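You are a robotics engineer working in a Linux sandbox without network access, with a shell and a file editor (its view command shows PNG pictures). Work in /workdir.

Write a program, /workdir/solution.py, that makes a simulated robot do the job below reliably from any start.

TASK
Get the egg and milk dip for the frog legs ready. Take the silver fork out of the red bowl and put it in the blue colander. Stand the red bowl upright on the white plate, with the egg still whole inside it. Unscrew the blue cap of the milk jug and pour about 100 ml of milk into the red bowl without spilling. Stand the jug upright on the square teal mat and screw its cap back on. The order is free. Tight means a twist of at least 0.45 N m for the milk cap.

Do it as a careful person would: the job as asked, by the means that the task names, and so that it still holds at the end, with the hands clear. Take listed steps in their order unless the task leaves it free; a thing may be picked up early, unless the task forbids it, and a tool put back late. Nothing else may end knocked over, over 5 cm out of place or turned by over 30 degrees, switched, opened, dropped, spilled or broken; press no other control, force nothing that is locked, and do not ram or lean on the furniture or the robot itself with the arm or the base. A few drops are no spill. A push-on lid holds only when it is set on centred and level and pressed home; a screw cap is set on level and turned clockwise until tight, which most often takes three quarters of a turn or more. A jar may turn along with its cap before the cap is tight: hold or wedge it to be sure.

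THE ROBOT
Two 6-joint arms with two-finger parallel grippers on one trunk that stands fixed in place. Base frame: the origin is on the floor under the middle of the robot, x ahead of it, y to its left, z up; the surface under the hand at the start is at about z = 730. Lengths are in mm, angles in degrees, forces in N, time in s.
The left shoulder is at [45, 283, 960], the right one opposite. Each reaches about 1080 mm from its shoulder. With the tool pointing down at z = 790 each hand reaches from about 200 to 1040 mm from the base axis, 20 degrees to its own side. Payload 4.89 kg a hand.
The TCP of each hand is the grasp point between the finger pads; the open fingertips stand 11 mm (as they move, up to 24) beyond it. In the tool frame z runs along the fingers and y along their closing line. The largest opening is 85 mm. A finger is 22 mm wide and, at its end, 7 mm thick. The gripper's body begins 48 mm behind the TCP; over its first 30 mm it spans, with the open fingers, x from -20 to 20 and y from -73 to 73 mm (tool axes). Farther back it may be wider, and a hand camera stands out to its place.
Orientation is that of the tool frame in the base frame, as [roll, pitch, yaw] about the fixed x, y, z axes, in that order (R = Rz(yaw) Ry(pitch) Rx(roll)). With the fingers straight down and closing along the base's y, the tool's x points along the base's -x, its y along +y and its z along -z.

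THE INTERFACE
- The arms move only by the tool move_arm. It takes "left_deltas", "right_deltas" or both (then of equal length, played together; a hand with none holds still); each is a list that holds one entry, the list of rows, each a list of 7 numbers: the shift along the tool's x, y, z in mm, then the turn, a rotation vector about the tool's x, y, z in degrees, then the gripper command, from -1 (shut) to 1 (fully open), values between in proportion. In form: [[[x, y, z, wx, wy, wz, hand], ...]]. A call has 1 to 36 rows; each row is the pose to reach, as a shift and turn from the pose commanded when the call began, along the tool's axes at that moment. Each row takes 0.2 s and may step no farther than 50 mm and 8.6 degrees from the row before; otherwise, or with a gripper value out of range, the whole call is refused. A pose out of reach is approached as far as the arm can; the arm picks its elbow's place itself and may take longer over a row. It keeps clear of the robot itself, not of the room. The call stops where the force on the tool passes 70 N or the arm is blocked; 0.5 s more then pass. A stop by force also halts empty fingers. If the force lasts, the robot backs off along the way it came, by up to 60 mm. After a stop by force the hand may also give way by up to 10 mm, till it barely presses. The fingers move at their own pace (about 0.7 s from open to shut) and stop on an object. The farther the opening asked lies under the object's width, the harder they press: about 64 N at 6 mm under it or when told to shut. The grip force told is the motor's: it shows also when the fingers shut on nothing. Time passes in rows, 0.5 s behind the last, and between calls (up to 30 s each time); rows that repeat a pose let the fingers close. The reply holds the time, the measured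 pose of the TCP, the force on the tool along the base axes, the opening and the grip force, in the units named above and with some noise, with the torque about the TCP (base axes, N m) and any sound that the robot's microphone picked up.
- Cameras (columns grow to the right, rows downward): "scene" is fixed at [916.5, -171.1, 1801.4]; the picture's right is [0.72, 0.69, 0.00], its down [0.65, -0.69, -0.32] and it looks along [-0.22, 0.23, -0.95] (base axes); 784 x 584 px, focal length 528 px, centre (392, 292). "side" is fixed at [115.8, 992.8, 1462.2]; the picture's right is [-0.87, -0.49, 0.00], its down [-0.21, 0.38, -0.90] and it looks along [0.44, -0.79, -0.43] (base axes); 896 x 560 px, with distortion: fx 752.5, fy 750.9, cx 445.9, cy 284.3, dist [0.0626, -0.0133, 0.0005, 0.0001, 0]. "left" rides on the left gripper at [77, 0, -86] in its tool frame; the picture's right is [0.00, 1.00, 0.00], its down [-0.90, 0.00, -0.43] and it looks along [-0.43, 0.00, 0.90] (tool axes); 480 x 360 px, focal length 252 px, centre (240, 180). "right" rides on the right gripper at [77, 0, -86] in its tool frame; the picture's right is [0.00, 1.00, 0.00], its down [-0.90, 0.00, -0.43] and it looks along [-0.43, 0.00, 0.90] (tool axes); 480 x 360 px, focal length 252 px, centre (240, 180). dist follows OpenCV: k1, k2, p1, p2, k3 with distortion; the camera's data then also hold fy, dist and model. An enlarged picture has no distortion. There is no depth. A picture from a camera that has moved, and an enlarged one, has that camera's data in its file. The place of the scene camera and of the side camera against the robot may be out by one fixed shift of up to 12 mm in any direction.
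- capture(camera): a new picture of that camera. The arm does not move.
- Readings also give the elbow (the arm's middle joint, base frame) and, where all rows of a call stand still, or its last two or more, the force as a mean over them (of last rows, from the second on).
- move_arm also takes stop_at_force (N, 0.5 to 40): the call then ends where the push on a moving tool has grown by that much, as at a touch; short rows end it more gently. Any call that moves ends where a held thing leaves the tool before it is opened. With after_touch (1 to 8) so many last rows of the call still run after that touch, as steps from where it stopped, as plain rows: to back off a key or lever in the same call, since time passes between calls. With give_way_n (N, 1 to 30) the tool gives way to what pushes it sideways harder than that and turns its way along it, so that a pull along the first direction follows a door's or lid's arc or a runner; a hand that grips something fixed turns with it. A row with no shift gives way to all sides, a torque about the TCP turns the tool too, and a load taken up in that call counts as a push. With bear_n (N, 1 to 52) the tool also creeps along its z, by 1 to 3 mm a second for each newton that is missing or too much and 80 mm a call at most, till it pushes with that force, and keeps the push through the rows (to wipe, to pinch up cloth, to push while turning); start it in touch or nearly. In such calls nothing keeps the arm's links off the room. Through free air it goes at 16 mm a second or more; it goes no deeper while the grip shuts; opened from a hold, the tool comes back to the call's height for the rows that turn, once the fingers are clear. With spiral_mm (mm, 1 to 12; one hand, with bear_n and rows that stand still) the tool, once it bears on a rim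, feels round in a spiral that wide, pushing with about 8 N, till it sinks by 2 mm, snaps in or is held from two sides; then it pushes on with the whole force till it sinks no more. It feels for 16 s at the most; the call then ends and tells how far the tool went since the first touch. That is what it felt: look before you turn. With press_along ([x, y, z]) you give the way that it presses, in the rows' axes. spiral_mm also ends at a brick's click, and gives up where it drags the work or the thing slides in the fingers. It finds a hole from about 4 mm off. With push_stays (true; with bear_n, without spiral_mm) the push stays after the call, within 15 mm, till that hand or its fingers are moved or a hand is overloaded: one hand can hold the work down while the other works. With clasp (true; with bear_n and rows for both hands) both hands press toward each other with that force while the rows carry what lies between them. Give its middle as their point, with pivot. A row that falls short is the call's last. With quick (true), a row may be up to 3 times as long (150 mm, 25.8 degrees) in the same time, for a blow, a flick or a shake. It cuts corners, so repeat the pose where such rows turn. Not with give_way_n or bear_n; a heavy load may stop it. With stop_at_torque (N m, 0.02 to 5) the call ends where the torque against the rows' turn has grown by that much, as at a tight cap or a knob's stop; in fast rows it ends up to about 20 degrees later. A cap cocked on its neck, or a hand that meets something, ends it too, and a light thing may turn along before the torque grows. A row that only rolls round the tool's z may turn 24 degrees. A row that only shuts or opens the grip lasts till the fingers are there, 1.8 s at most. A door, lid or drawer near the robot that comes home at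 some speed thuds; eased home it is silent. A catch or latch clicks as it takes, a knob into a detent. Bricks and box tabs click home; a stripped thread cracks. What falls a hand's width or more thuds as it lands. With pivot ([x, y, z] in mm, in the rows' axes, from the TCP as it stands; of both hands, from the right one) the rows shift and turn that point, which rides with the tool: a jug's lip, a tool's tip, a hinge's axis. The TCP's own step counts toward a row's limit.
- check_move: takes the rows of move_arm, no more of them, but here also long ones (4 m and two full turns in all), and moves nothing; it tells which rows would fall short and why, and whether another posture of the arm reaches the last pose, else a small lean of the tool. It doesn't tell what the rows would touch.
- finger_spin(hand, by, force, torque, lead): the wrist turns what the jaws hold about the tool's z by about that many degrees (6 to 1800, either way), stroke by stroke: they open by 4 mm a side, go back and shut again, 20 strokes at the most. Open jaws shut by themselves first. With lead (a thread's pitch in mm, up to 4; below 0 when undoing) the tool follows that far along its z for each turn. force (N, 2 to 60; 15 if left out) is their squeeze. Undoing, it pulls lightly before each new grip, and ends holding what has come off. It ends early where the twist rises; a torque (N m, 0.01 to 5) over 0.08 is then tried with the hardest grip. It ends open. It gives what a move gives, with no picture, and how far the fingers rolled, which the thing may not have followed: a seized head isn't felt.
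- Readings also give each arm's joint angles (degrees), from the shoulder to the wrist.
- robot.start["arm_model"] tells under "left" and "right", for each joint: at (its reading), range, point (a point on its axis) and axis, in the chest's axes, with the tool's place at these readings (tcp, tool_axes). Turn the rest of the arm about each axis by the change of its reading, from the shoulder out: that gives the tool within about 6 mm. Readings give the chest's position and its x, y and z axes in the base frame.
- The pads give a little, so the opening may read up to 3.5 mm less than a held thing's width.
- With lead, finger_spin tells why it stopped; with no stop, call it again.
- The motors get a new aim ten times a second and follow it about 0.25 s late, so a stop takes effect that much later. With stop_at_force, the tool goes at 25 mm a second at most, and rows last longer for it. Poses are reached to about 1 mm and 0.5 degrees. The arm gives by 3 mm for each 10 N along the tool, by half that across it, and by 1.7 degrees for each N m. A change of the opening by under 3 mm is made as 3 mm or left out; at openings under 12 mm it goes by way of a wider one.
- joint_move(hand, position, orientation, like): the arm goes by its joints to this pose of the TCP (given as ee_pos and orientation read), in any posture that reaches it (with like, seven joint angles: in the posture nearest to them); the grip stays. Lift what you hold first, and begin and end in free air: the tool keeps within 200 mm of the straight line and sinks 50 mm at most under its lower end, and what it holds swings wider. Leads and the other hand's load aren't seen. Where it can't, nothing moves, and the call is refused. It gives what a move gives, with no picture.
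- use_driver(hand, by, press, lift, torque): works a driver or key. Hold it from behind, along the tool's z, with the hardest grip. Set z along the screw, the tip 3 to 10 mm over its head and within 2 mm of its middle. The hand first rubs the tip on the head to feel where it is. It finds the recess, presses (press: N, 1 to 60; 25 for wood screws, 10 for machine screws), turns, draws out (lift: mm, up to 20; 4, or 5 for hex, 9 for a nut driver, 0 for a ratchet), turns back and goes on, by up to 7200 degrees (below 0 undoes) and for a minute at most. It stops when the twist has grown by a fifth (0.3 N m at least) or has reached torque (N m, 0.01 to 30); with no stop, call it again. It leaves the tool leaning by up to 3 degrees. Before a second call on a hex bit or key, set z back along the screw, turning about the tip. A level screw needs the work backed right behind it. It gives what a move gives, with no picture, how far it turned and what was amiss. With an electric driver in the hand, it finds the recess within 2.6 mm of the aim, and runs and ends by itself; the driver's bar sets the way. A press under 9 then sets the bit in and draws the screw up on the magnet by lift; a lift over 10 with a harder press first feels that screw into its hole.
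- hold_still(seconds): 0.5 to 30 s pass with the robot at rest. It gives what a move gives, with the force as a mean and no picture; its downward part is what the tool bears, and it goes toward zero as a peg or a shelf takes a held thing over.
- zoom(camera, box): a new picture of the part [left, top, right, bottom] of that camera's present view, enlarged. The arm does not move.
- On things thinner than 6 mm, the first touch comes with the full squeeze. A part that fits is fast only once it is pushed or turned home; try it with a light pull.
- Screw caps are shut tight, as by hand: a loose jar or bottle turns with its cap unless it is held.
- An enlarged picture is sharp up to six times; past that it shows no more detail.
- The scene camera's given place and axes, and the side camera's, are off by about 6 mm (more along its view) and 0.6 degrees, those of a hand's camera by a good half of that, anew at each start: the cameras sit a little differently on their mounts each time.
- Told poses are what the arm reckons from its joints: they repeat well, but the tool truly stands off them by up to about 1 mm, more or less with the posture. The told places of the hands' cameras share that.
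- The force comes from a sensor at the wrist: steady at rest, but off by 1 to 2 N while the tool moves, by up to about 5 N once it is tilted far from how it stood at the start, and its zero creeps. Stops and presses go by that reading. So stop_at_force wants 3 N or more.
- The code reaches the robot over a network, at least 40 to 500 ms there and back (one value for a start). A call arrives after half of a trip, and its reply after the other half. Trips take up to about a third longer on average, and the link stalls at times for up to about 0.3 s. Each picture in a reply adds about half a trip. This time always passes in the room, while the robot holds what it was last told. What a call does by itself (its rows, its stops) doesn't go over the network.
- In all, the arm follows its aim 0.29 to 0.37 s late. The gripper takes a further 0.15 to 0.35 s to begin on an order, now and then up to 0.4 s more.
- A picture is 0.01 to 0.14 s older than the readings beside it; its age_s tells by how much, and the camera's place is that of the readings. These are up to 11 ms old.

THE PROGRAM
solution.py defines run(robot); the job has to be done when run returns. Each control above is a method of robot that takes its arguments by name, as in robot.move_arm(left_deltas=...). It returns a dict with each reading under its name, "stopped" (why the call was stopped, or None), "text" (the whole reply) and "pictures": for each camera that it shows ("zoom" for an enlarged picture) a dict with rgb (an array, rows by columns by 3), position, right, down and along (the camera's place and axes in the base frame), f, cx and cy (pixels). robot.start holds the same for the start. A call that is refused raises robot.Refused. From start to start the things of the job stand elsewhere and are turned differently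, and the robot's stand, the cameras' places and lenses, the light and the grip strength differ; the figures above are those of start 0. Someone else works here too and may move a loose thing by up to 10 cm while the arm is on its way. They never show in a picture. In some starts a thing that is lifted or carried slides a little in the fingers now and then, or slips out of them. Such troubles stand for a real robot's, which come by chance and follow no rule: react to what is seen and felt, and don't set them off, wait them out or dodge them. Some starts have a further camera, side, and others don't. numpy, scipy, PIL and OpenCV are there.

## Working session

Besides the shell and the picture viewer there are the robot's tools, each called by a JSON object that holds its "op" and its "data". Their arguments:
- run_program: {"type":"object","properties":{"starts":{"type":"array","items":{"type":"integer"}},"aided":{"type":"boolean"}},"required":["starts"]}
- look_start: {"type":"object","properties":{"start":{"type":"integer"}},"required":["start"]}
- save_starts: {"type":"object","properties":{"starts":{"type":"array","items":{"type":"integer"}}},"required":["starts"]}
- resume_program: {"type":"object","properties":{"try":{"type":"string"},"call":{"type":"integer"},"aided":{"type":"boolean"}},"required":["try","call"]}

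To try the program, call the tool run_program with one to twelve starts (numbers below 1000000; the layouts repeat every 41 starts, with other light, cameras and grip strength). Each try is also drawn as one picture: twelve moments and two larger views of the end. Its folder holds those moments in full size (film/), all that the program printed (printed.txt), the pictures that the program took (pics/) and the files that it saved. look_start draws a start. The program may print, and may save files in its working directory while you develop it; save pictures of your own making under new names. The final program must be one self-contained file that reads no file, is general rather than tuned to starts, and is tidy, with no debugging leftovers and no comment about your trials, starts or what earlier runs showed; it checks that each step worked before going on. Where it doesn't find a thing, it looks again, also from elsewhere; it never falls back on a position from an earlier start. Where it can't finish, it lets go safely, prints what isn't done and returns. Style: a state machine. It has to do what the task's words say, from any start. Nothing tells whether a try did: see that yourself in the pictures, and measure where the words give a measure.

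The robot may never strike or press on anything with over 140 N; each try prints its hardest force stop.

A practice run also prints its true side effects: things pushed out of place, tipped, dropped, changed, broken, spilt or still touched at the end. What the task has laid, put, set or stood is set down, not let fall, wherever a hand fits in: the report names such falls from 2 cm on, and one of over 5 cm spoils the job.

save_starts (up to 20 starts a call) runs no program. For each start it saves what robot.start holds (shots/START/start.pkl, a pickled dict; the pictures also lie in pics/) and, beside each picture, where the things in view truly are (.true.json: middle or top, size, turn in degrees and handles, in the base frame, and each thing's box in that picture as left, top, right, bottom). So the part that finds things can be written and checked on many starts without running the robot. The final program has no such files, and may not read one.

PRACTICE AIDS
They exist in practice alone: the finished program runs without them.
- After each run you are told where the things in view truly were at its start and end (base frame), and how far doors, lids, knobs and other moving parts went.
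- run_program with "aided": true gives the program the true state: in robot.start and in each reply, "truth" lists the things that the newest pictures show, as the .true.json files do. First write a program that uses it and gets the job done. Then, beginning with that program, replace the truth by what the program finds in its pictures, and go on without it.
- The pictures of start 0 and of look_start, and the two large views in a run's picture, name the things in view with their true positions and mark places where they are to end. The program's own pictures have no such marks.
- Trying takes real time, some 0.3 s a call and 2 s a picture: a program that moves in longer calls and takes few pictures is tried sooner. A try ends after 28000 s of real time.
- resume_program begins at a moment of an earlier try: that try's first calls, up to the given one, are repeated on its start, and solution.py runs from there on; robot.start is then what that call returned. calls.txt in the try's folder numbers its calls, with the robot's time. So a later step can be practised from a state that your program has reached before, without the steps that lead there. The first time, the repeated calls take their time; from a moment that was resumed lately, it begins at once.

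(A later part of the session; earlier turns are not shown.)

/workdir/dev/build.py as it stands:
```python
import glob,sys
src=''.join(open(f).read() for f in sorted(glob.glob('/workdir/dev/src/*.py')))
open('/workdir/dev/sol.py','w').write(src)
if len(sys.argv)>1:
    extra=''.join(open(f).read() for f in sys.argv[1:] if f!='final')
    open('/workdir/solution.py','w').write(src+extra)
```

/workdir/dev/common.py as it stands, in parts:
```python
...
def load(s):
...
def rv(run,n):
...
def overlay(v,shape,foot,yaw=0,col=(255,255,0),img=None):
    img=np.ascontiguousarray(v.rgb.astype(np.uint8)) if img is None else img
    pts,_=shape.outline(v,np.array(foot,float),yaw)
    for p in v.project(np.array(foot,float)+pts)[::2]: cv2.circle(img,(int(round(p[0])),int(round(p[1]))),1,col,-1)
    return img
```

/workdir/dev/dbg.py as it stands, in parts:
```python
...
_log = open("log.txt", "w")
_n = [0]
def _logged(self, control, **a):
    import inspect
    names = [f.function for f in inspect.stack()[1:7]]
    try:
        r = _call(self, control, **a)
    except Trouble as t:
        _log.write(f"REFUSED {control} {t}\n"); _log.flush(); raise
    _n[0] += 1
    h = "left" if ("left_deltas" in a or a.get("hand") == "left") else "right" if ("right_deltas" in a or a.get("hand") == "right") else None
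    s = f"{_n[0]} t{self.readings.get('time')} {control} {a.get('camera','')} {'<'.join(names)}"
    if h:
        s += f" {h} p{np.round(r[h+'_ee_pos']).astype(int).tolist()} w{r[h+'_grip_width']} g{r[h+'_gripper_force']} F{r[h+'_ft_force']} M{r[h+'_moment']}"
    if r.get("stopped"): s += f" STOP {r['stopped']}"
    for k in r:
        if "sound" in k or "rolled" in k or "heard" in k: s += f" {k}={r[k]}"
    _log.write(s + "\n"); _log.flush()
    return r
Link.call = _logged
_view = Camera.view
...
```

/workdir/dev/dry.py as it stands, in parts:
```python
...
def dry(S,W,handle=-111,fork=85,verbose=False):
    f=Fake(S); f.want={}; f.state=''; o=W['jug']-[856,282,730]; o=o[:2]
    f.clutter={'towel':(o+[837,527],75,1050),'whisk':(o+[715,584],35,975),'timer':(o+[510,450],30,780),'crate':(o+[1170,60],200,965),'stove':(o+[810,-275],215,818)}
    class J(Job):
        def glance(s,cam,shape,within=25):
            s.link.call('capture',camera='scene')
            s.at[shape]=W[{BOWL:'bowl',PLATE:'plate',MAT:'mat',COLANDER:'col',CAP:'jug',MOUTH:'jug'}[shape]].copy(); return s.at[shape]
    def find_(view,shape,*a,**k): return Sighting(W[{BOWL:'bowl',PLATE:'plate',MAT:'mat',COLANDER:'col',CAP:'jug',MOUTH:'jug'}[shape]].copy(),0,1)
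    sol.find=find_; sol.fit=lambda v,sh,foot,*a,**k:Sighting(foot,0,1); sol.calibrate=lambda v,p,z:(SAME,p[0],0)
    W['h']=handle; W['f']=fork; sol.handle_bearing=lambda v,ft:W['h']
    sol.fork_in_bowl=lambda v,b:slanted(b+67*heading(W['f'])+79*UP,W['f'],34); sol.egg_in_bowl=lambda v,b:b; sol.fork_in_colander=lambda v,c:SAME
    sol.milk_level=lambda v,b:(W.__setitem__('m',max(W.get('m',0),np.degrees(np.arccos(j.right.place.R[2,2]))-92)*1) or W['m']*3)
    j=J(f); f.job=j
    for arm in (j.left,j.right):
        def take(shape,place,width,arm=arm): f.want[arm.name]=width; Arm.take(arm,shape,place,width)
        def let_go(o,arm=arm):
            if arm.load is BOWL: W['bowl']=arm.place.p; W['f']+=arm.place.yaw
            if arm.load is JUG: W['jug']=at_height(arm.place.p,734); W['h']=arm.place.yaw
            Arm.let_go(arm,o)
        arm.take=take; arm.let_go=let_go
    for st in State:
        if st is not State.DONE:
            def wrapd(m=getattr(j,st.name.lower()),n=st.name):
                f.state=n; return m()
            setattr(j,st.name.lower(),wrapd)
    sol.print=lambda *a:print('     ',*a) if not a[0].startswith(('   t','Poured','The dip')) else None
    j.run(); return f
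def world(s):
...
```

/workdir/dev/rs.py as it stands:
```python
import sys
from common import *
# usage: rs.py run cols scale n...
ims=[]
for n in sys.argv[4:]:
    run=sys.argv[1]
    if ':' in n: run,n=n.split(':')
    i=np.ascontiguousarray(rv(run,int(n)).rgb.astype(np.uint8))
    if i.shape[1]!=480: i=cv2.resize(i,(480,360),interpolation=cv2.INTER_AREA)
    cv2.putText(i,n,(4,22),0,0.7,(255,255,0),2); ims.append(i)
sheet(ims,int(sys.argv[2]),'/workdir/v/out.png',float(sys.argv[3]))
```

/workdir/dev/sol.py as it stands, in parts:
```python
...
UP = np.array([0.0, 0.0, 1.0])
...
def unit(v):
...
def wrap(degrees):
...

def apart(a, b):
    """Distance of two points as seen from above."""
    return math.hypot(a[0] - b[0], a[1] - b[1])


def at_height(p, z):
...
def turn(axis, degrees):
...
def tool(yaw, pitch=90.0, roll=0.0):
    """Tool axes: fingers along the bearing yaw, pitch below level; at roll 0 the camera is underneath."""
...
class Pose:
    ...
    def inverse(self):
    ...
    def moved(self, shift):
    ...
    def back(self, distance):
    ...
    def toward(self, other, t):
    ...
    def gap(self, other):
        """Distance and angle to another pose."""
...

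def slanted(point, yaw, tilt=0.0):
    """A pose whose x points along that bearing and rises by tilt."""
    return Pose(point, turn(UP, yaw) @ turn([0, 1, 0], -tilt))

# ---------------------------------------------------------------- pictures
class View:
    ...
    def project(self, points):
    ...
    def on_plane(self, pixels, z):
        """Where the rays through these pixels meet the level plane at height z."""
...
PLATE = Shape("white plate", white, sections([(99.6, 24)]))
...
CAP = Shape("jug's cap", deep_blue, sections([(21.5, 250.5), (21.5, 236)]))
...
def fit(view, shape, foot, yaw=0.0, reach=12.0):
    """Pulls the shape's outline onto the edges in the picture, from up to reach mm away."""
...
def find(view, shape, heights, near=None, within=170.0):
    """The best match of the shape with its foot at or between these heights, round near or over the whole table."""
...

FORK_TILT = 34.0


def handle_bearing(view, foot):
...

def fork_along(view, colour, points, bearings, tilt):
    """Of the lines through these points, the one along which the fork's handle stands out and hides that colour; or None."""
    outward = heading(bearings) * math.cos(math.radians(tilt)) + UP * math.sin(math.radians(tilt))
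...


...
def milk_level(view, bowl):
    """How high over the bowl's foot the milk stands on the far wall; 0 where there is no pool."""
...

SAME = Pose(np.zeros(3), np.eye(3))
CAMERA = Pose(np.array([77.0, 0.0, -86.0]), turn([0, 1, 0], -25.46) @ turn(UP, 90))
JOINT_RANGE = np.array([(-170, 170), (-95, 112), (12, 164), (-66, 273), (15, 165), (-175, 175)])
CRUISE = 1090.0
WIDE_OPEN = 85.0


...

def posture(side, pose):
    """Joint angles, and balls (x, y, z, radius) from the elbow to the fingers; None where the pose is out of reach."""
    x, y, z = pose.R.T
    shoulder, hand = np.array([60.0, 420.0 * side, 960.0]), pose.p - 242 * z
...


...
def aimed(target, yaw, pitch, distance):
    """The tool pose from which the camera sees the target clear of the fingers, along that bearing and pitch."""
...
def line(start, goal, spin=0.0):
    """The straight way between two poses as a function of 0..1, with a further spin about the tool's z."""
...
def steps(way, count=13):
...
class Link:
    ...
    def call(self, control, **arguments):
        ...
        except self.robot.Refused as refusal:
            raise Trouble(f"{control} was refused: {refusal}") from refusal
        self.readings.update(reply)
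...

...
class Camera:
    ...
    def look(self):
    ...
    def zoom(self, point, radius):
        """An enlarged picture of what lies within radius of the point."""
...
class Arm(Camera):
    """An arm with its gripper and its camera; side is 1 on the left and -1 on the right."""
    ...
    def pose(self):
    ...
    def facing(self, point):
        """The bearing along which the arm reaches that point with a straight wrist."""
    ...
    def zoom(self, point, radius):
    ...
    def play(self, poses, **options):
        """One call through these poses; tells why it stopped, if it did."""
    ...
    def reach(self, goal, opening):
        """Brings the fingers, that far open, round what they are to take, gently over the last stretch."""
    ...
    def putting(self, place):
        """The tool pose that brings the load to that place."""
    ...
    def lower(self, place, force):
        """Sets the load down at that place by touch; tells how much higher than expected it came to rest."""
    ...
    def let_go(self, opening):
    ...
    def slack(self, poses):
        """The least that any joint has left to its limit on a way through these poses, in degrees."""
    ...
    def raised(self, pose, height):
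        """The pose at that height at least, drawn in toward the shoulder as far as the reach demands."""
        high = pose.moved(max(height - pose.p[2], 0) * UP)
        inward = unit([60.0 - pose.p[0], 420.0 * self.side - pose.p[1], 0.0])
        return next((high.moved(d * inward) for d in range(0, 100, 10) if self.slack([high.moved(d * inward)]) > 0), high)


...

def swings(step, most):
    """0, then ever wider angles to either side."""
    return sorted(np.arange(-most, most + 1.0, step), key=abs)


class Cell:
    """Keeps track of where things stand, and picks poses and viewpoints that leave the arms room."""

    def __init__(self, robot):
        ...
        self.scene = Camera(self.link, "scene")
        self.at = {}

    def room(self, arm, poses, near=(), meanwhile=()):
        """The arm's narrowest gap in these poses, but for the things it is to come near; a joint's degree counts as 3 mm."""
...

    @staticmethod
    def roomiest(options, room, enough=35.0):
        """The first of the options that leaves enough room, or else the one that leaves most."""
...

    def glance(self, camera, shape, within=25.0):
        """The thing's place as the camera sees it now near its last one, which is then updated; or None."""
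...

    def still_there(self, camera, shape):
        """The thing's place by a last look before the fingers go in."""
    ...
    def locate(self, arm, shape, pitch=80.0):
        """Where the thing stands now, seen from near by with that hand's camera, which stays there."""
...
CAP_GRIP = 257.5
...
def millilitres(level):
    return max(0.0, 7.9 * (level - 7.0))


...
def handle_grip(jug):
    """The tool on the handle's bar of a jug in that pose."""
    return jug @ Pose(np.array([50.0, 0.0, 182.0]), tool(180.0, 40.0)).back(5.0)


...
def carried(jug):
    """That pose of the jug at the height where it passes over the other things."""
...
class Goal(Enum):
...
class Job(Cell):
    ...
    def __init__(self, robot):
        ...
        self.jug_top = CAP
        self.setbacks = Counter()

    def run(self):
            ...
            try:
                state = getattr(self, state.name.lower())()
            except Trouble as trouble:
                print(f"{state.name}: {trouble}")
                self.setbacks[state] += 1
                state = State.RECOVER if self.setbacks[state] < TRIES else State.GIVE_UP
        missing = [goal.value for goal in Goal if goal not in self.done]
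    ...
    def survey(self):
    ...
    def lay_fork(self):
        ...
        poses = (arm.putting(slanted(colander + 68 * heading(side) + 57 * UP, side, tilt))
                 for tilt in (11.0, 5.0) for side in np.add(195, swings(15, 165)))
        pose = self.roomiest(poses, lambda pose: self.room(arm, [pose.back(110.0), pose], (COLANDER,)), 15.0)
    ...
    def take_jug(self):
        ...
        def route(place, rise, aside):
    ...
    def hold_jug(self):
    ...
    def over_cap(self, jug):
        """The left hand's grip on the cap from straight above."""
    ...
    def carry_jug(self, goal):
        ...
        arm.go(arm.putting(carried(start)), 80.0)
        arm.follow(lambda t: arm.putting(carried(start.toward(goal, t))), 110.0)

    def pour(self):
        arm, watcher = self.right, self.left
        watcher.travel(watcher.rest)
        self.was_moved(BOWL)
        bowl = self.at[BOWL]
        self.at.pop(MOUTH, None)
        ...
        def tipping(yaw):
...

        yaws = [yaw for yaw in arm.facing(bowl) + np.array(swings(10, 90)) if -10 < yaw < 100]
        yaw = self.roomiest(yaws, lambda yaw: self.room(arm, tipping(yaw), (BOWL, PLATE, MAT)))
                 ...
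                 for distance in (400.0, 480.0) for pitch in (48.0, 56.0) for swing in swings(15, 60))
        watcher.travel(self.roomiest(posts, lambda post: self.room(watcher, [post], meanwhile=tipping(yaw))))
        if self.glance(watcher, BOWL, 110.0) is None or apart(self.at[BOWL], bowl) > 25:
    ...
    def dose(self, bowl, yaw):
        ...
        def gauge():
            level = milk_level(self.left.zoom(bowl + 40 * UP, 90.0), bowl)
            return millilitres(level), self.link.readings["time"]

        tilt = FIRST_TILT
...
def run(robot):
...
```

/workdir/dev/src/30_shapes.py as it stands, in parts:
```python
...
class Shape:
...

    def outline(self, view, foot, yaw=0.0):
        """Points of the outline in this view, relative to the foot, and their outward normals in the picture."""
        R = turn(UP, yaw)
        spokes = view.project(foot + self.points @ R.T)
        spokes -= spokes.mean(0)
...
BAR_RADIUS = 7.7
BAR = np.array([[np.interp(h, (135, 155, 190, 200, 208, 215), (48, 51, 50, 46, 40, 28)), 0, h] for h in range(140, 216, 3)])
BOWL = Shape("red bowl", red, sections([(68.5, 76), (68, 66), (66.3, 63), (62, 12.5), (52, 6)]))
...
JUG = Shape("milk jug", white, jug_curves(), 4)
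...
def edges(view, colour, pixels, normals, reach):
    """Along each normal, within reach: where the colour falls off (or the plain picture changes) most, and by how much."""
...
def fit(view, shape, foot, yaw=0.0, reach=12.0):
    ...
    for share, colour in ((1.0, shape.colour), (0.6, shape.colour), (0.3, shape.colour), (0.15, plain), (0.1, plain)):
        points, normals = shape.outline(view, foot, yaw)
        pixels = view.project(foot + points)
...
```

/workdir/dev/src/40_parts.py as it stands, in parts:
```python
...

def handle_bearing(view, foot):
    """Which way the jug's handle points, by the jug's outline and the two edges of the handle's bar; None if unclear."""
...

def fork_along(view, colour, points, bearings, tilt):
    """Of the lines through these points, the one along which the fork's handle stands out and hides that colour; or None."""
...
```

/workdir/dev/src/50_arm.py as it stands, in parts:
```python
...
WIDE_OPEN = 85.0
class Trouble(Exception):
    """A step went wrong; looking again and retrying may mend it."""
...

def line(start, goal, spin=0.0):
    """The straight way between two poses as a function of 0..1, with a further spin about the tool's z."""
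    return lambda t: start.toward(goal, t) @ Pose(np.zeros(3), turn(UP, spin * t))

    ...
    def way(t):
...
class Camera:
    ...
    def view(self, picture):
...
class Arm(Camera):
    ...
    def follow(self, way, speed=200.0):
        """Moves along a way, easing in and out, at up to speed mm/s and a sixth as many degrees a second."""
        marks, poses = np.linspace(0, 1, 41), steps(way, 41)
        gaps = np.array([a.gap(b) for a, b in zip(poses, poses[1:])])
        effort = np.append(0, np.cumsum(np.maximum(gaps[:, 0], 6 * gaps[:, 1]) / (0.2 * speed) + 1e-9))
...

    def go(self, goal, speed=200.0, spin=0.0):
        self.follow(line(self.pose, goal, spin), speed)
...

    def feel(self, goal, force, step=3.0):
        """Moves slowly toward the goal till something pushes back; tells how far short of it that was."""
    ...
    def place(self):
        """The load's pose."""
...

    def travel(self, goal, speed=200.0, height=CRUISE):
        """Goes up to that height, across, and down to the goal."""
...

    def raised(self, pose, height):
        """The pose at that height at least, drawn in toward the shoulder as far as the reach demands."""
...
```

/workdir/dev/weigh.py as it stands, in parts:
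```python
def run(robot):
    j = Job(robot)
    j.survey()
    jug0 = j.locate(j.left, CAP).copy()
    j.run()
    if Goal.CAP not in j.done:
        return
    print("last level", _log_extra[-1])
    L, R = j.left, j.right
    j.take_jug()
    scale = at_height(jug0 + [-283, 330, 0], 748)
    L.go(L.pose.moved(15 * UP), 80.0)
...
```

View /workdir/v/out.png

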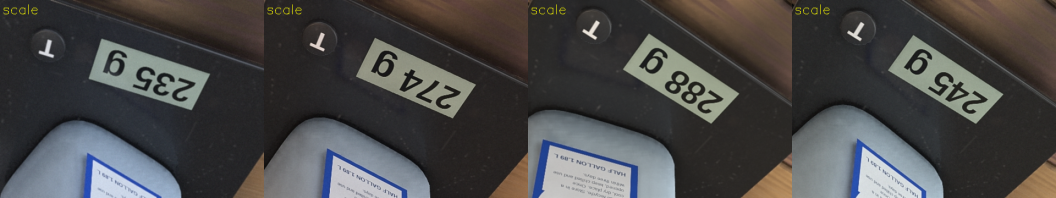

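```bash
cd /workdir/dev; cat > d3.py <<'E'
from dry import *
import sol
orig=Arm.travel
def tr(self,goal,*a,**k):
    start,end=self.raised(self.pose,CRUISE),self.raised(goal,CRUISE)
    if self.name=='left' and max(self.slack(steps(line(start,end,e),41)) for e in (0,360,-360))<0:
        print('from',self.pose.p.round(),'to',goal.p.round(),goal.R[:,2].round(2))
        for P in steps(line(start,end),9)+[goal]:
            f=posture(self.side,P); print(P.p.round(),f and f[0].round())
    orig(self,goal,*a,**k)
Arm.travel=tr
for s in (2,16): dry(load(s),world(s))
E
python3 d3.py | head -40; python3 - <<'E'
import cv2,glob
f=sorted(glob.glob('/workdir/runs/017_start9/pics/*.png'))[-1]; a=cv2.imread(f); g=sorted(glob.glob('/workdir/runs/017_start9/film/*.png')); print(g[-3:]); 
b=cv2.imread('/workdir/runs/017_start9/film.png')[600:]; cv2.imwrite('/workdir/v/out.png',b)
E
```

```text
from [ 360.  520. 1170.] to [ 209.  191. 1045.] [ 0.54 -0.14 -0.83]
[ 360.  520. 1170.] [-44. -28. 107.  79.  90. -14.]
[ 341.  479. 1160.] [-42. -36. 112.  80.  87. -18.]
[ 322.  438. 1150.] [-40. -44. 117.  81.  85. -21.]
[ 304.  397. 1140.] [-38. -51. 122.  80.  82. -23.]
[ 285.  356. 1130.] None
[ 266.  315. 1120.] None
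[ 247.  274. 1110.] None
[ 228.  232. 1100.] [ 21. -59. 137. 107.  95.  11.]
[ 209.  191. 1090.] [ 41. -52. 139. 119. 105.  23.]
[ 209.  191. 1045.] [ 41. -52. 146. 125. 105.  23.]
from [ 209.  191. 1045.] to [ 360.  520. 1170.] [ 0.  0. -1.]
[ 209.  191. 1090.] [ 41. -52. 139. 119. 105.  23.]
[ 228.  232. 1100.] [ 21. -59. 137. 107.  95.  11.]
[ 247.  274. 1110.] None
[ 266.  315. 1120.] None
[ 285.  356. 1130.] None
[ 304.  397. 1140.] [-38. -51. 122.  80.  82. -23.]
[ 322.  438. 1150.] [-40. -44. 117.  81.  85. -21.]
[ 341.  479. 1160.] [-42. -36. 112.  80.  87. -18.]
[ 360.  520. 1170.] [-44. -28. 107.  79.  90. -14.]
[ 360.  520. 1170.] [-44. -28. 107.  79.  90. -14.]
from [ 360.  520. 1170.] to [ 234.  209. 1099.] [ 0.47 -0.18 -0.87]
[ 360.  520. 1170.] [-44. -28. 107.  79.  90. -14.]
[ 344.  481. 1161.] [-42. -35. 112.  80.  87. -18.]
[ 329.  442. 1152.] [-40. -42. 116.  80.  85. -22.]
[ 313.  403. 1143.] [-37. -48. 120.  80.  82. -26.]
[ 297.  364. 1134.] [-33. -54. 123.  81.  80. -27.]
[ 281.  325. 1126.] None
[ 266.  287. 1117.] None
[ 250.  248. 1108.] None
[ 234.  209. 1099.] [ 21. -57. 137. 110.  90.   0.]
[ 234.  209. 1099.] [ 21. -57. 137. 110.  90.   0.]
['/workdir/runs/017_start9/film/09_131s.png', '/workdir/runs/017_start9/film/10_147s.png', '/workdir/runs/017_start9/film/11_156s.png']
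```

View /workdir/v/out.png

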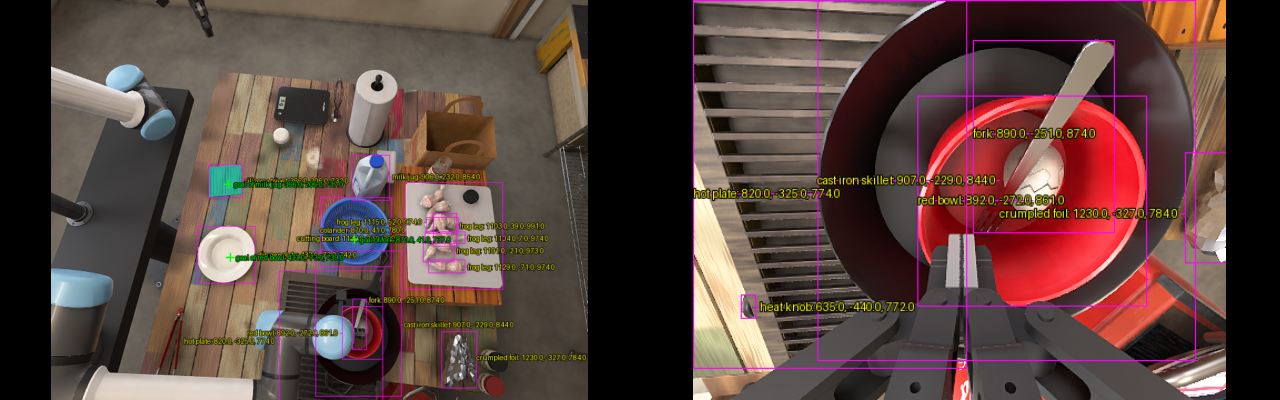

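```bash
cd /workdir/dev; python3 - <<'E'
p='src/30_shapes.py'; s=open(p).read()
s=s.replace('''    def outline(self, view, foot, yaw=0.0):
        """Points of the outline in this view, relative to the foot, and their outward normals in the picture."""
        R = turn(UP, yaw)
''','''    def outline(self, view, place):
        """Points of the outline in this view, relative to the foot, and their outward normals in the picture."""
        foot, R = place.p, place.R
''')
s=s.replace("shape.outline(view, foot, yaw)","shape.outline(view, slanted(foot, yaw))")
open(p,'w').write(s)
p='src/40_parts.py'; s=open(p).read()
old=s[s.index("def handle_bearing"):s.index("def fork_along")]
new='''def jug_match(view, jug):
    """How well the picture's edges match the outline of the jug in that pose and the two sides of its handle's bar."""
    scale = view.scale(jug @ (180 * UP))

    def edged(points, normals, full):
        offset, strength = edges(view, plain, view.project(points), normals, 3 * scale)
        return np.minimum(strength / full, 1) / (1 + (offset / scale / 2) ** 2)

    bar = jug @ BAR
    across = BAR_RADIUS * unit(np.cross(np.gradient(bar, axis=0), bar - view.pose.p))
    normals = unit(view.project(bar + across) - view.project(bar))
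    sides = np.minimum(edged(bar + across, normals, 0.08), edged(bar - across, normals, 0.08))
    points, normals = JUG.outline(view, jug)
    return edged(jug.p + points, normals, 0.25).mean() + 0.5 * sides.mean()


def handle_bearing(view, foot):
    """Which way the standing jug's handle points; None if that is unclear."""
    yaws = np.arange(-180.0, 180.0, 2.0)
    scores = np.array([jug_match(view, slanted(foot, yaw)) for yaw in yaws])
    best = yaws[np.argmax(scores)]
    return best if scores.max() > 0.08 + scores[np.abs(wrap(yaws - best)) > 25].max() else None


'''
s=s.replace(old,new); open(p,'w').write(s)
p='src/50_arm.py'; s=open(p).read()
s=s.replace('''def line(start, goal, spin=0.0):
    """The straight way between two poses as a function of 0..1, with a further spin about the tool's z."""
    return lambda t: start.toward(goal, t) @ Pose(np.zeros(3), turn(UP, spin * t))''','''def line(start, goal, spin=0.0, bulge=0.0):
    """The way between two poses as a function of 0..1; it may spin further about the tool's z, and bulge forward."""
    return lambda t: start.toward(goal, t).moved([4 * bulge * t * (1 - t), 0, 0]) @ Pose(np.zeros(3), turn(UP, spin * t))''')
old=s[s.index("    def go(self"):s.index("    def feel(self")]
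new='''        distance, angle = self.pose.gap(way(1.0))
        if distance > 8 or angle > 4:
            raise Trouble(f"the {self.name} arm fell short by {distance:.0f} mm and {angle:.0f} degrees")

    def go(self, goal, speed=200.0):
        self.follow(line(self.pose, goal), speed)

'''
s=s.replace("\n"+old,new)
old=s[s.index("    def travel(self"):s.index("    def raised(self")]
new='''    def route(self, goal, height=CRUISE):
        """Three ways that suit the joints: up to that height, across, and down to the goal."""
        start, end = self.raised(self.pose, height), self.raised(goal, height)
        spins = (0.0,) if self.load in (BOWL, JUG) else (0.0, 360.0, -360.0)
        ways = [line(start, end, spin, bulge) for spin in spins for bulge in (0.0, 80.0, 160.0)]
        across = next((way for way in ways if self.slack(steps(way)) > 2), ways[0])
        return line(self.pose, start), across, line(end, goal)

    def travel(self, goal, speed=230.0, height=CRUISE):
        if max(self.pose.gap(goal)) < 3:
            return
        if self.load is None:
            self.opening = WIDE_OPEN
        up, across, down = self.route(goal, height)
        if up(0.0).gap(up(1.0))[0] > 25:
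            self.follow(up, speed)
        self.follow(across, speed)
        if down(0.0).gap(goal)[0] > 1:
            self.follow(down, speed)

'''
s=s.replace(old,new)
s=s.replace('''        marks, poses = np.linspace(0, 1, 41), steps(way, 41)
''','''        marks, poses = np.linspace(0, 1, 41), [self.pose, *steps(way, 41)[1:]]
''')
open(p,'w').write(s)
E
grep -n "def follow" -A22 src/50_arm.py; sed -i 's/shape.outline(v,np.array(foot,float),yaw)/shape.outline(v,yaw if hasattr(yaw,"R") else __import__("sol").slanted(np.array(foot,float),yaw))/' common.py; python3 build.py; grep -h "glance<pour" ../runs/020_start{1,3,4,5,6}/log.txt ../runs/019_start{0,9}/log.txt | cut -c1-50; python3 rs.py x 4 0.6 $(for r in 020_start1 020_start3 020_start4 020_start5 020_start6 019_start0 019_start9; do echo $r:$(grep "zoom<glance<pour" ../runs/$r/log.txt | head -1| cut -d' ' -f1); done) 020_start3:190
```

```text
173:    def follow(self, way, speed=200.0):
174-        """Moves along a way, easing in and out, at up to speed mm/s and a sixth as many degrees a second."""
175-        marks, poses = np.linspace(0, 1, 41), [self.pose, *steps(way, 41)[1:]]
176-        gaps = np.array([a.gap(b) for a, b in zip(poses, poses[1:])])
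177-        effort = np.append(0, np.cumsum(np.maximum(gaps[:, 0], 6 * gaps[:, 1]) / (0.2 * speed) + 1e-9))
178-        calls = math.ceil(effort[-1] / 30)
179-        rows = math.ceil(effort[-1] / calls) + 3
180-        progress = np.cumsum(np.minimum(np.minimum(np.arange(rows) + 1, rows - np.arange(rows)), 4))
181-        for call in range(calls):
182-            shares = np.interp((call + progress / progress[-1]) / calls * effort[-1], effort, marks)
183-            stopped = self.play([way(share) for share in (*shares, shares[-1])])
184-            if stopped:
185-                raise Trouble(f"the {self.name} arm was stopped: {stopped}")
186-        distance, angle = self.pose.gap(way(1.0))
187-        if distance > 8 or angle > 4:
188-            raise Trouble(f"the {self.name} arm fell short by {distance:.0f} mm and {angle:.0f} degrees")
189-
190-    def go(self, goal, speed=200.0):
191-        self.follow(line(self.pose, goal), speed)
192-
193-    def feel(self, goal, force, step=3.0):
194-        """Moves slowly toward the goal till something pushes back; tells how far short of it that was."""
195-        rows = int(np.clip(self.pose.gap(goal)[0] / step, 2, 36))
176 t450.5 zoom left zoom<zoom<glance<pour<run<run
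160 t398.1 zoom left zoom<zoom<glance<pour<run<run
160 t431.4 zoom left zoom<zoom<glance<pour<run<run
158 t408.6 zoom left zoom<zoom<glance<pour<run<run
158 t364.6 zoom left zoom<zoom<glance<pour<run<run
161 t422.0 zoom left zoom<zoom<glance<pour<run<run
166 t431.7 zoom left zoom<zoom<glance<pour<run<runTraceback (most recent call last):
  File "/workdir/dev/rs.py", line 8, in <module>
    i=np.ascontiguousarray(rv(run,int(n)).rgb.astype(np.uint8))
                           ~~^^^^^^^^^^^^
  File "/workdir/dev/common.py", line 22, in rv
    pic,p,R=pickle.load(open(glob.glob(f'/workdir/runs/{run}*/v{n:03d}.pkl')[0],'rb')); v=sol.View(pic); v.pose=sol.Pose(p,R); return v
                             ~~~~~~~~~~~~~~~~~~~~~~~~~~~~~~~~~~~~~~~~~~~~~~~^^^
IndexError: list index out of range
```

View /workdir/v/out.png

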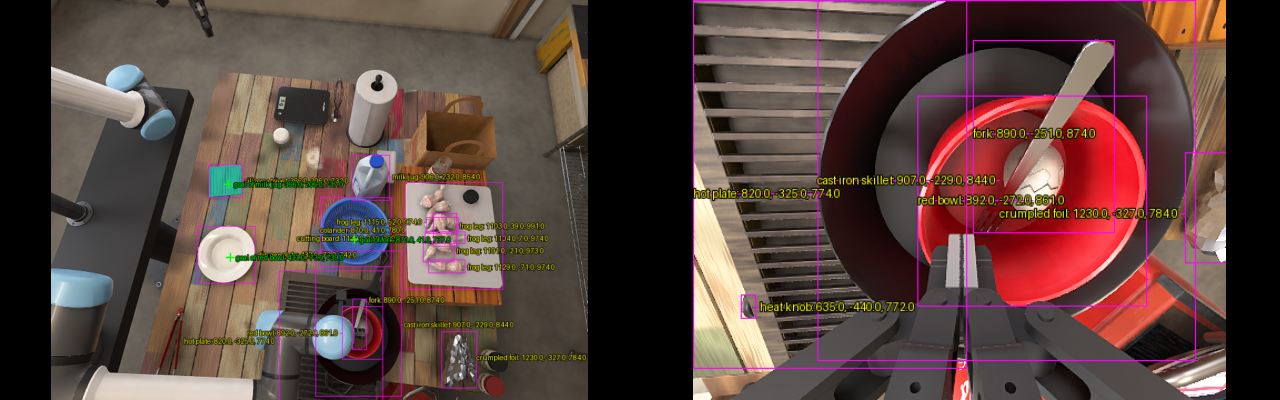

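```bash
cd /workdir/dev; python3 rs.py x 4 0.65 020_start1:176 020_start3:160 020_start4:160 020_start5:158 020_start6:158 019_start0:161 019_start9:166 $(grep gauge ../runs/020_start3/log.txt | tail -2 | head -1 | cut -d' ' -f1 | sed 's/^/020_start3:/')
```

```text
(no output)
```

View /workdir/v/out.png

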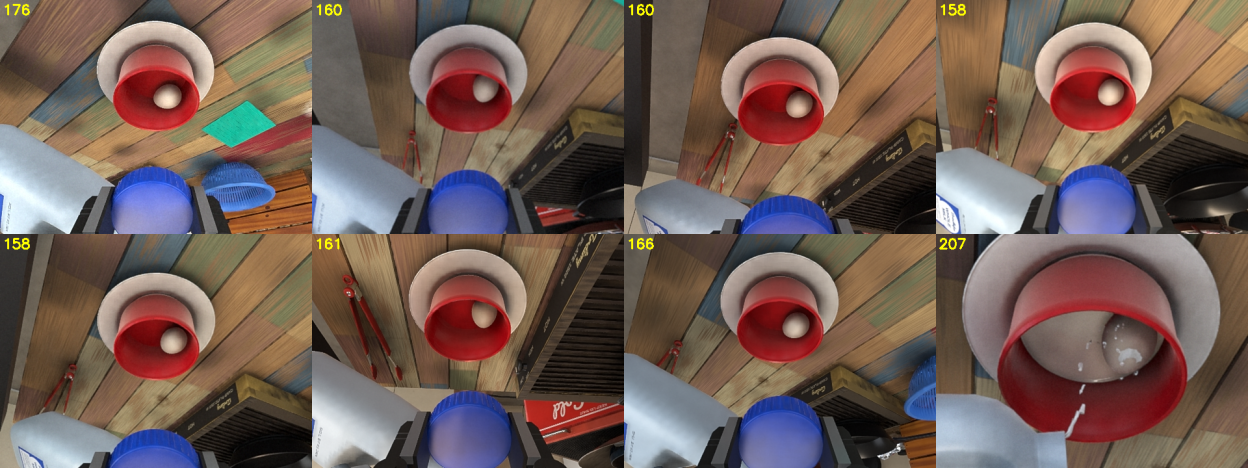

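```bash
cd /workdir/dev; python3 - <<'E'
p='src/40_parts.py'; s=open(p).read()
s=s.replace('''def fork_along(''','''def jug_in_fingers(view, jug):
    """The pose of the jug that hangs by its handle, in case it has swung or slid down in the fingers."""
    poses = [jug @ slanted(HANDLE, 0.0, swing) @ SAME.moved(-HANDLE - slide * UP)
             for swing in swings(1.5, 30) for slide in (0, 4, 8, 12, 16)]
    scores = [jug_match(view, pose) for pose in poses]
    return poses[int(np.argmax(scores))] if max(scores) > scores[0] + 0.2 else jug


def fork_along(''',1)
s=s.replace("FORK_TILT = 34.0\n","FORK_TILT = 34.0\nHANDLE = np.array([50.0, 0.0, 182.0])\n")
open(p,'w').write(s)
p='src/10_head.py'; s=open(p).read()
s=s.replace('''


def slanted(point''','''

SAME = Pose(np.zeros(3), np.eye(3))


def slanted(point''')
s=s.replace('''def apart(a, b):''','''def swings(step, most):
    """0, then ever wider angles to either side."""
    return np.array(sorted(np.arange(-most, most + step / 2, step), key=abs))


def apart(a, b):''')
s=s.rstrip('\n')+'\n\n'
open(p,'w').write(s)
p='src/50_arm.py'; s=open(p).read()
s=s.replace("SAME = Pose(np.zeros(3), np.eye(3))\n","")
s=s.replace('''

def posture(side''','''

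class Blocked(Trouble):
    """An arm didn't get where it was sent; another pose may do."""


def posture(side''')
s=s.replace('raise Trouble(f"the {self.name} arm','raise Blocked(f"the {self.name} arm').replace('raise Trouble(f"{control} was refused','raise Blocked(f"{control} was refused')
s=s.replace('''        marks, poses = np.linspace(0, 1, 41), [self.pose, *steps(way, 41)[1:]]
''','''        marks, poses = np.linspace(0, 1, 41), steps(way, 41)
''')
s=s.replace('''        up, across, down = self.route(goal, height)
        if up(0.0).gap(up(1.0))[0] > 25:
            self.follow(up, speed)
        self.follow(across, speed)
        if down(0.0).gap(goal)[0] > 1:
            self.follow(down, speed)
''','''        for way in self.route(goal, height):
            if max(way(0.0).gap(way(0.5))) > 0.5:
                self.follow(way, speed)
''')
s=s.replace('''        start, end = self.raised(self.pose, height), self.raised(goal, height)
        spins''','''        start, end = self.raised(self.pose, height), self.raised(goal, height)
        spins''')
s=s.replace('''        high = pose.moved(max(height - pose.p[2], 0) * UP)
''','''        if pose.p[2] > height - 25:
            return pose
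        high = Pose(at_height(pose.p, height), pose.R)
''').replace('"""The pose at that height at least, drawn','"""The pose at about that height or above, drawn')
open(p,'w').write(s)
p='src/60_cell.py'; s=open(p).read()
old=s[s.index("def swings("):s.index("class Cell")]
s=s.replace(old,"")
old=s[s.index("    @staticmethod\n    def roomiest"):s.index("    def glance")]
new='''    def room_to(self, arm, goal, near=(), meanwhile=()):
        """The room at that goal, provided that the joints allow the route there."""
        room = self.room(arm, [goal], near, meanwhile)
        return room if room < 0 or arm.slack([pose for way in arm.route(goal) for pose in steps(way)]) > -1 else -1.0

    def roomiest(self, options, room, enough=35.0):
        """The first option that leaves enough room, or else the one that leaves most; a later one after each blocked try."""
        usable = []
        for option in options:
            gap = min(room(option), enough)
            if gap > 5:
                usable.append((gap, option))
            if sum(gap == enough for gap, _ in usable) > self.blocked:
                break
        if not usable:
            raise Trouble("no pose leaves the arm room")
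        return sorted(usable, key=lambda entry: -entry[0])[min(self.blocked, len(usable) - 1)][1]

    def vantage(self, arm, point, distance, pitch=80.0, aside=0.0):
        yaw = arm.facing(point) + aside
        options = (aimed(point, yaw + swing, pitch - drop, distance) for drop in (0, 10, 20, 30) for swing in swings(25, 75))
        return self.roomiest(options, lambda pose: self.room_to(arm, pose))

'''
s=s.replace(old,new).replace("        self.at = {}\n","        self.at = {}\n        self.blocked = 0\n")
open(p,'w').write(s)
p='src/70_job.py'; s=open(p).read()
s=s.replace('''    return max(0.0, 7.9 * (level - 7.0))''','''    """How much milk the bowl holds round the egg at that level."""
    return float(np.interp(level, (0, 13, 20.2, 45), (0, 22, 82, 330)))''')
s=s.replace("np.array([50.0, 0.0, 182.0]), tool(180","HANDLE, tool(180")
s=s.replace('''            try:
                state = getattr(self, state.name.lower())()
            except Trouble as trouble:
                print(f"{state.name}: {trouble}")
''','''            self.blocked = self.blocks[state]
            try:
                state = getattr(self, state.name.lower())()
            except Trouble as trouble:
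                print(f"{state.name}: {trouble}")
                self.blocks[state] += isinstance(trouble, Blocked)
''')
s=s.replace("        self.setbacks = Counter()\n","        self.setbacks, self.blocks = Counter(), Counter()\n")
s=s.replace("lambda post: self.room(watcher, [post], meanwhile=tipping(yaw))","lambda post: self.room_to(watcher, post, meanwhile=(*tipping(yaw), arm.pose))")
s=s.replace("np.array(swings(10, 90))","swings(10, 90)").replace("np.add(195, swings(15, 165))","195 + swings(15, 165)")
s=s.replace('''        arm.follow(lambda t: arm.putting(carried(start.toward(goal, t))), 110.0)
''','''        arm.follow(lambda t: arm.putting(carried(start.toward(goal, t))), 110.0)
        self.regard_jug()

    def regard_jug(self):
        arm = self.right
        arm.grasp = arm.pose.inverse() @ jug_in_fingers(arm.look(), arm.place)
''')
s=s.replace('''            level = milk_level(self.left.zoom(bowl + 40 * UP, 90.0), bowl)
            return millilitres(level), self.link.readings["time"]
''','''            view = self.left.zoom(bowl + 40 * UP, 90.0)
            seen = fit(view, BOWL, bowl, reach=6.0)
            if seen.score < 0.3 or apart(seen.foot, bowl) > 12:
                raise Trouble("the bowl is no longer under the jug")
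            return millilitres(milk_level(view, bowl)), self.link.readings["time"]
''')
open(p,'w').write(s)
p='dbg.py'; s=open(p).read()
s=s.replace('''    _log.write(s + "\\n"); _log.flush()
    return r''','''    for ln in r.get("text", "").split("\\n"):
        if ln and not ln.startswith(("time", "left", "right", "chest", "stopped")) and control not in ("zoom", "capture"): s += " || " + ln
    _log.write(s + "\\n"); _log.flush()
    return r''')
s+='''
_glance = Cell.glance
_seen = open("seen.txt", "w")
def _glance2(self, camera, shape, within=25.0):
    before = self.at[shape]
    r = _glance(self, camera, shape, within)
    _seen.write(f"{_n[0]} {camera.name} {shape.name} {before.round(1).tolist()} -> {None if r is None else r.round(1).tolist()} {'' if r is None or apart(r, before) < 12 else 'MOVED %.0f' % apart(r, before)}\\n"); _seen.flush()
    return r
Cell.glance = _glance2
_jif = jug_in_fingers
def jug_in_fingers(view, jug):
    import pickle
    pickle.dump((jug.p, jug.R), open(f"jug{_n[0]:03d}.pkl", "wb"))
    r = _jif(view, jug)
    _seen.write(f"{_n[0]} jug in fingers {np.round(r.gap(jug), 1)}\\n"); _seen.flush()
    return r
'''
open(p,'w').write(s)
p='weigh.py'; s=open(p).read()
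s=s.replace('''    j.survey()
    jug0 = j.locate(j.left, CAP).copy()
    j.run()
    if Goal.CAP not in j.done:
''','''    j.survey()
    wanted = any(apart(j.at[PLATE], q) < 6 for q in ((461, -262), (360, 152), (416, 60)))
    jug0 = j.locate(j.left, CAP).copy() if wanted else None
    j.run()
    if Goal.CAP not in j.done or not wanted:
''')
s=s.replace('''    j.take_jug()
''','''    j.hold_jug()
    grip = j.over_cap(j.locate(L, CAP))
    L.travel(grip.back(85.0))
    L.reach(Pose(j.still_there(L, CAP) + CAP_GRIP * UP, grip.R), 62.0)
    L.grip(0.0)
    p0, ms = L.pose, [j.link.readings["left_moment"][2]]
    for a in (1, 2, 3, 4, 6, 8, 11, 15, 20):
        L.play([p0 @ Pose(np.zeros(3), turn(UP, -a))] * 2)
        ms.append(j.link.readings["left_moment"][2])
    print("undo torque", ms)
    L.go(p0, 60.0)
    L.let_go(65.0); L.go(L.pose.back(70.0)); R.let_go(47.0); R.go(R.pose.back(70.0))
    j.take_jug()
''')
open(p,'w').write(s)
E
python3 build.py dbg.py weigh.py; sed -i 's/sol.handle_bearing=/sol.jug_in_fingers=lambda v,j:j; sol.handle_bearing=/' dry.py; cat > t16.py <<'E'
from common import *
from sol import *
for r in ('020_start1','020_start3','020_start5'):
    ns=[int(l.split()[0]) for l in open(f'../runs/{r}/log.txt') if 'gauge' in l]
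    b=find(rv(r,ns[0]),BOWL,(736,),rv(r,ns[0]).on_plane([240,180],776),60).foot
    print(r,[(round(s.score,2),round(apart(s.foot,b))) for s in (fit(rv(r,n),BOWL,b,reach=6.) for n in ns[::3])])
E
python3 t16.py; (timeout 500 python3 dry.py $(seq 0 20) > /tmp/a.txt &  timeout 500 python3 dry.py $(seq 21 40) > /tmp/b.txt; wait); cat /tmp/a.txt /tmp/b.txt | grep -v "{} [0-9]*$" | uniq; tail -2 /tmp/b.txt
```

```text
020_start1 [(0.77, 0), (0.76, 1), (0.76, 0), (0.75, 0), (0.74, 0), (0.75, 0), (0.76, 0)]
020_start3 [(0.75, 0), (0.75, 0), (0.75, 0), (0.75, 0), (0.72, 0), (0.73, 0), (0.74, 0), (0.7, 0)]
020_start5 [(0.79, 0), (0.8, 1), (0.79, 0), (0.79, 0), (0.78, 1), (0.8, 1), (0.79, 1)]
39 260 481 {} 4
40 262 484 {} 4
```

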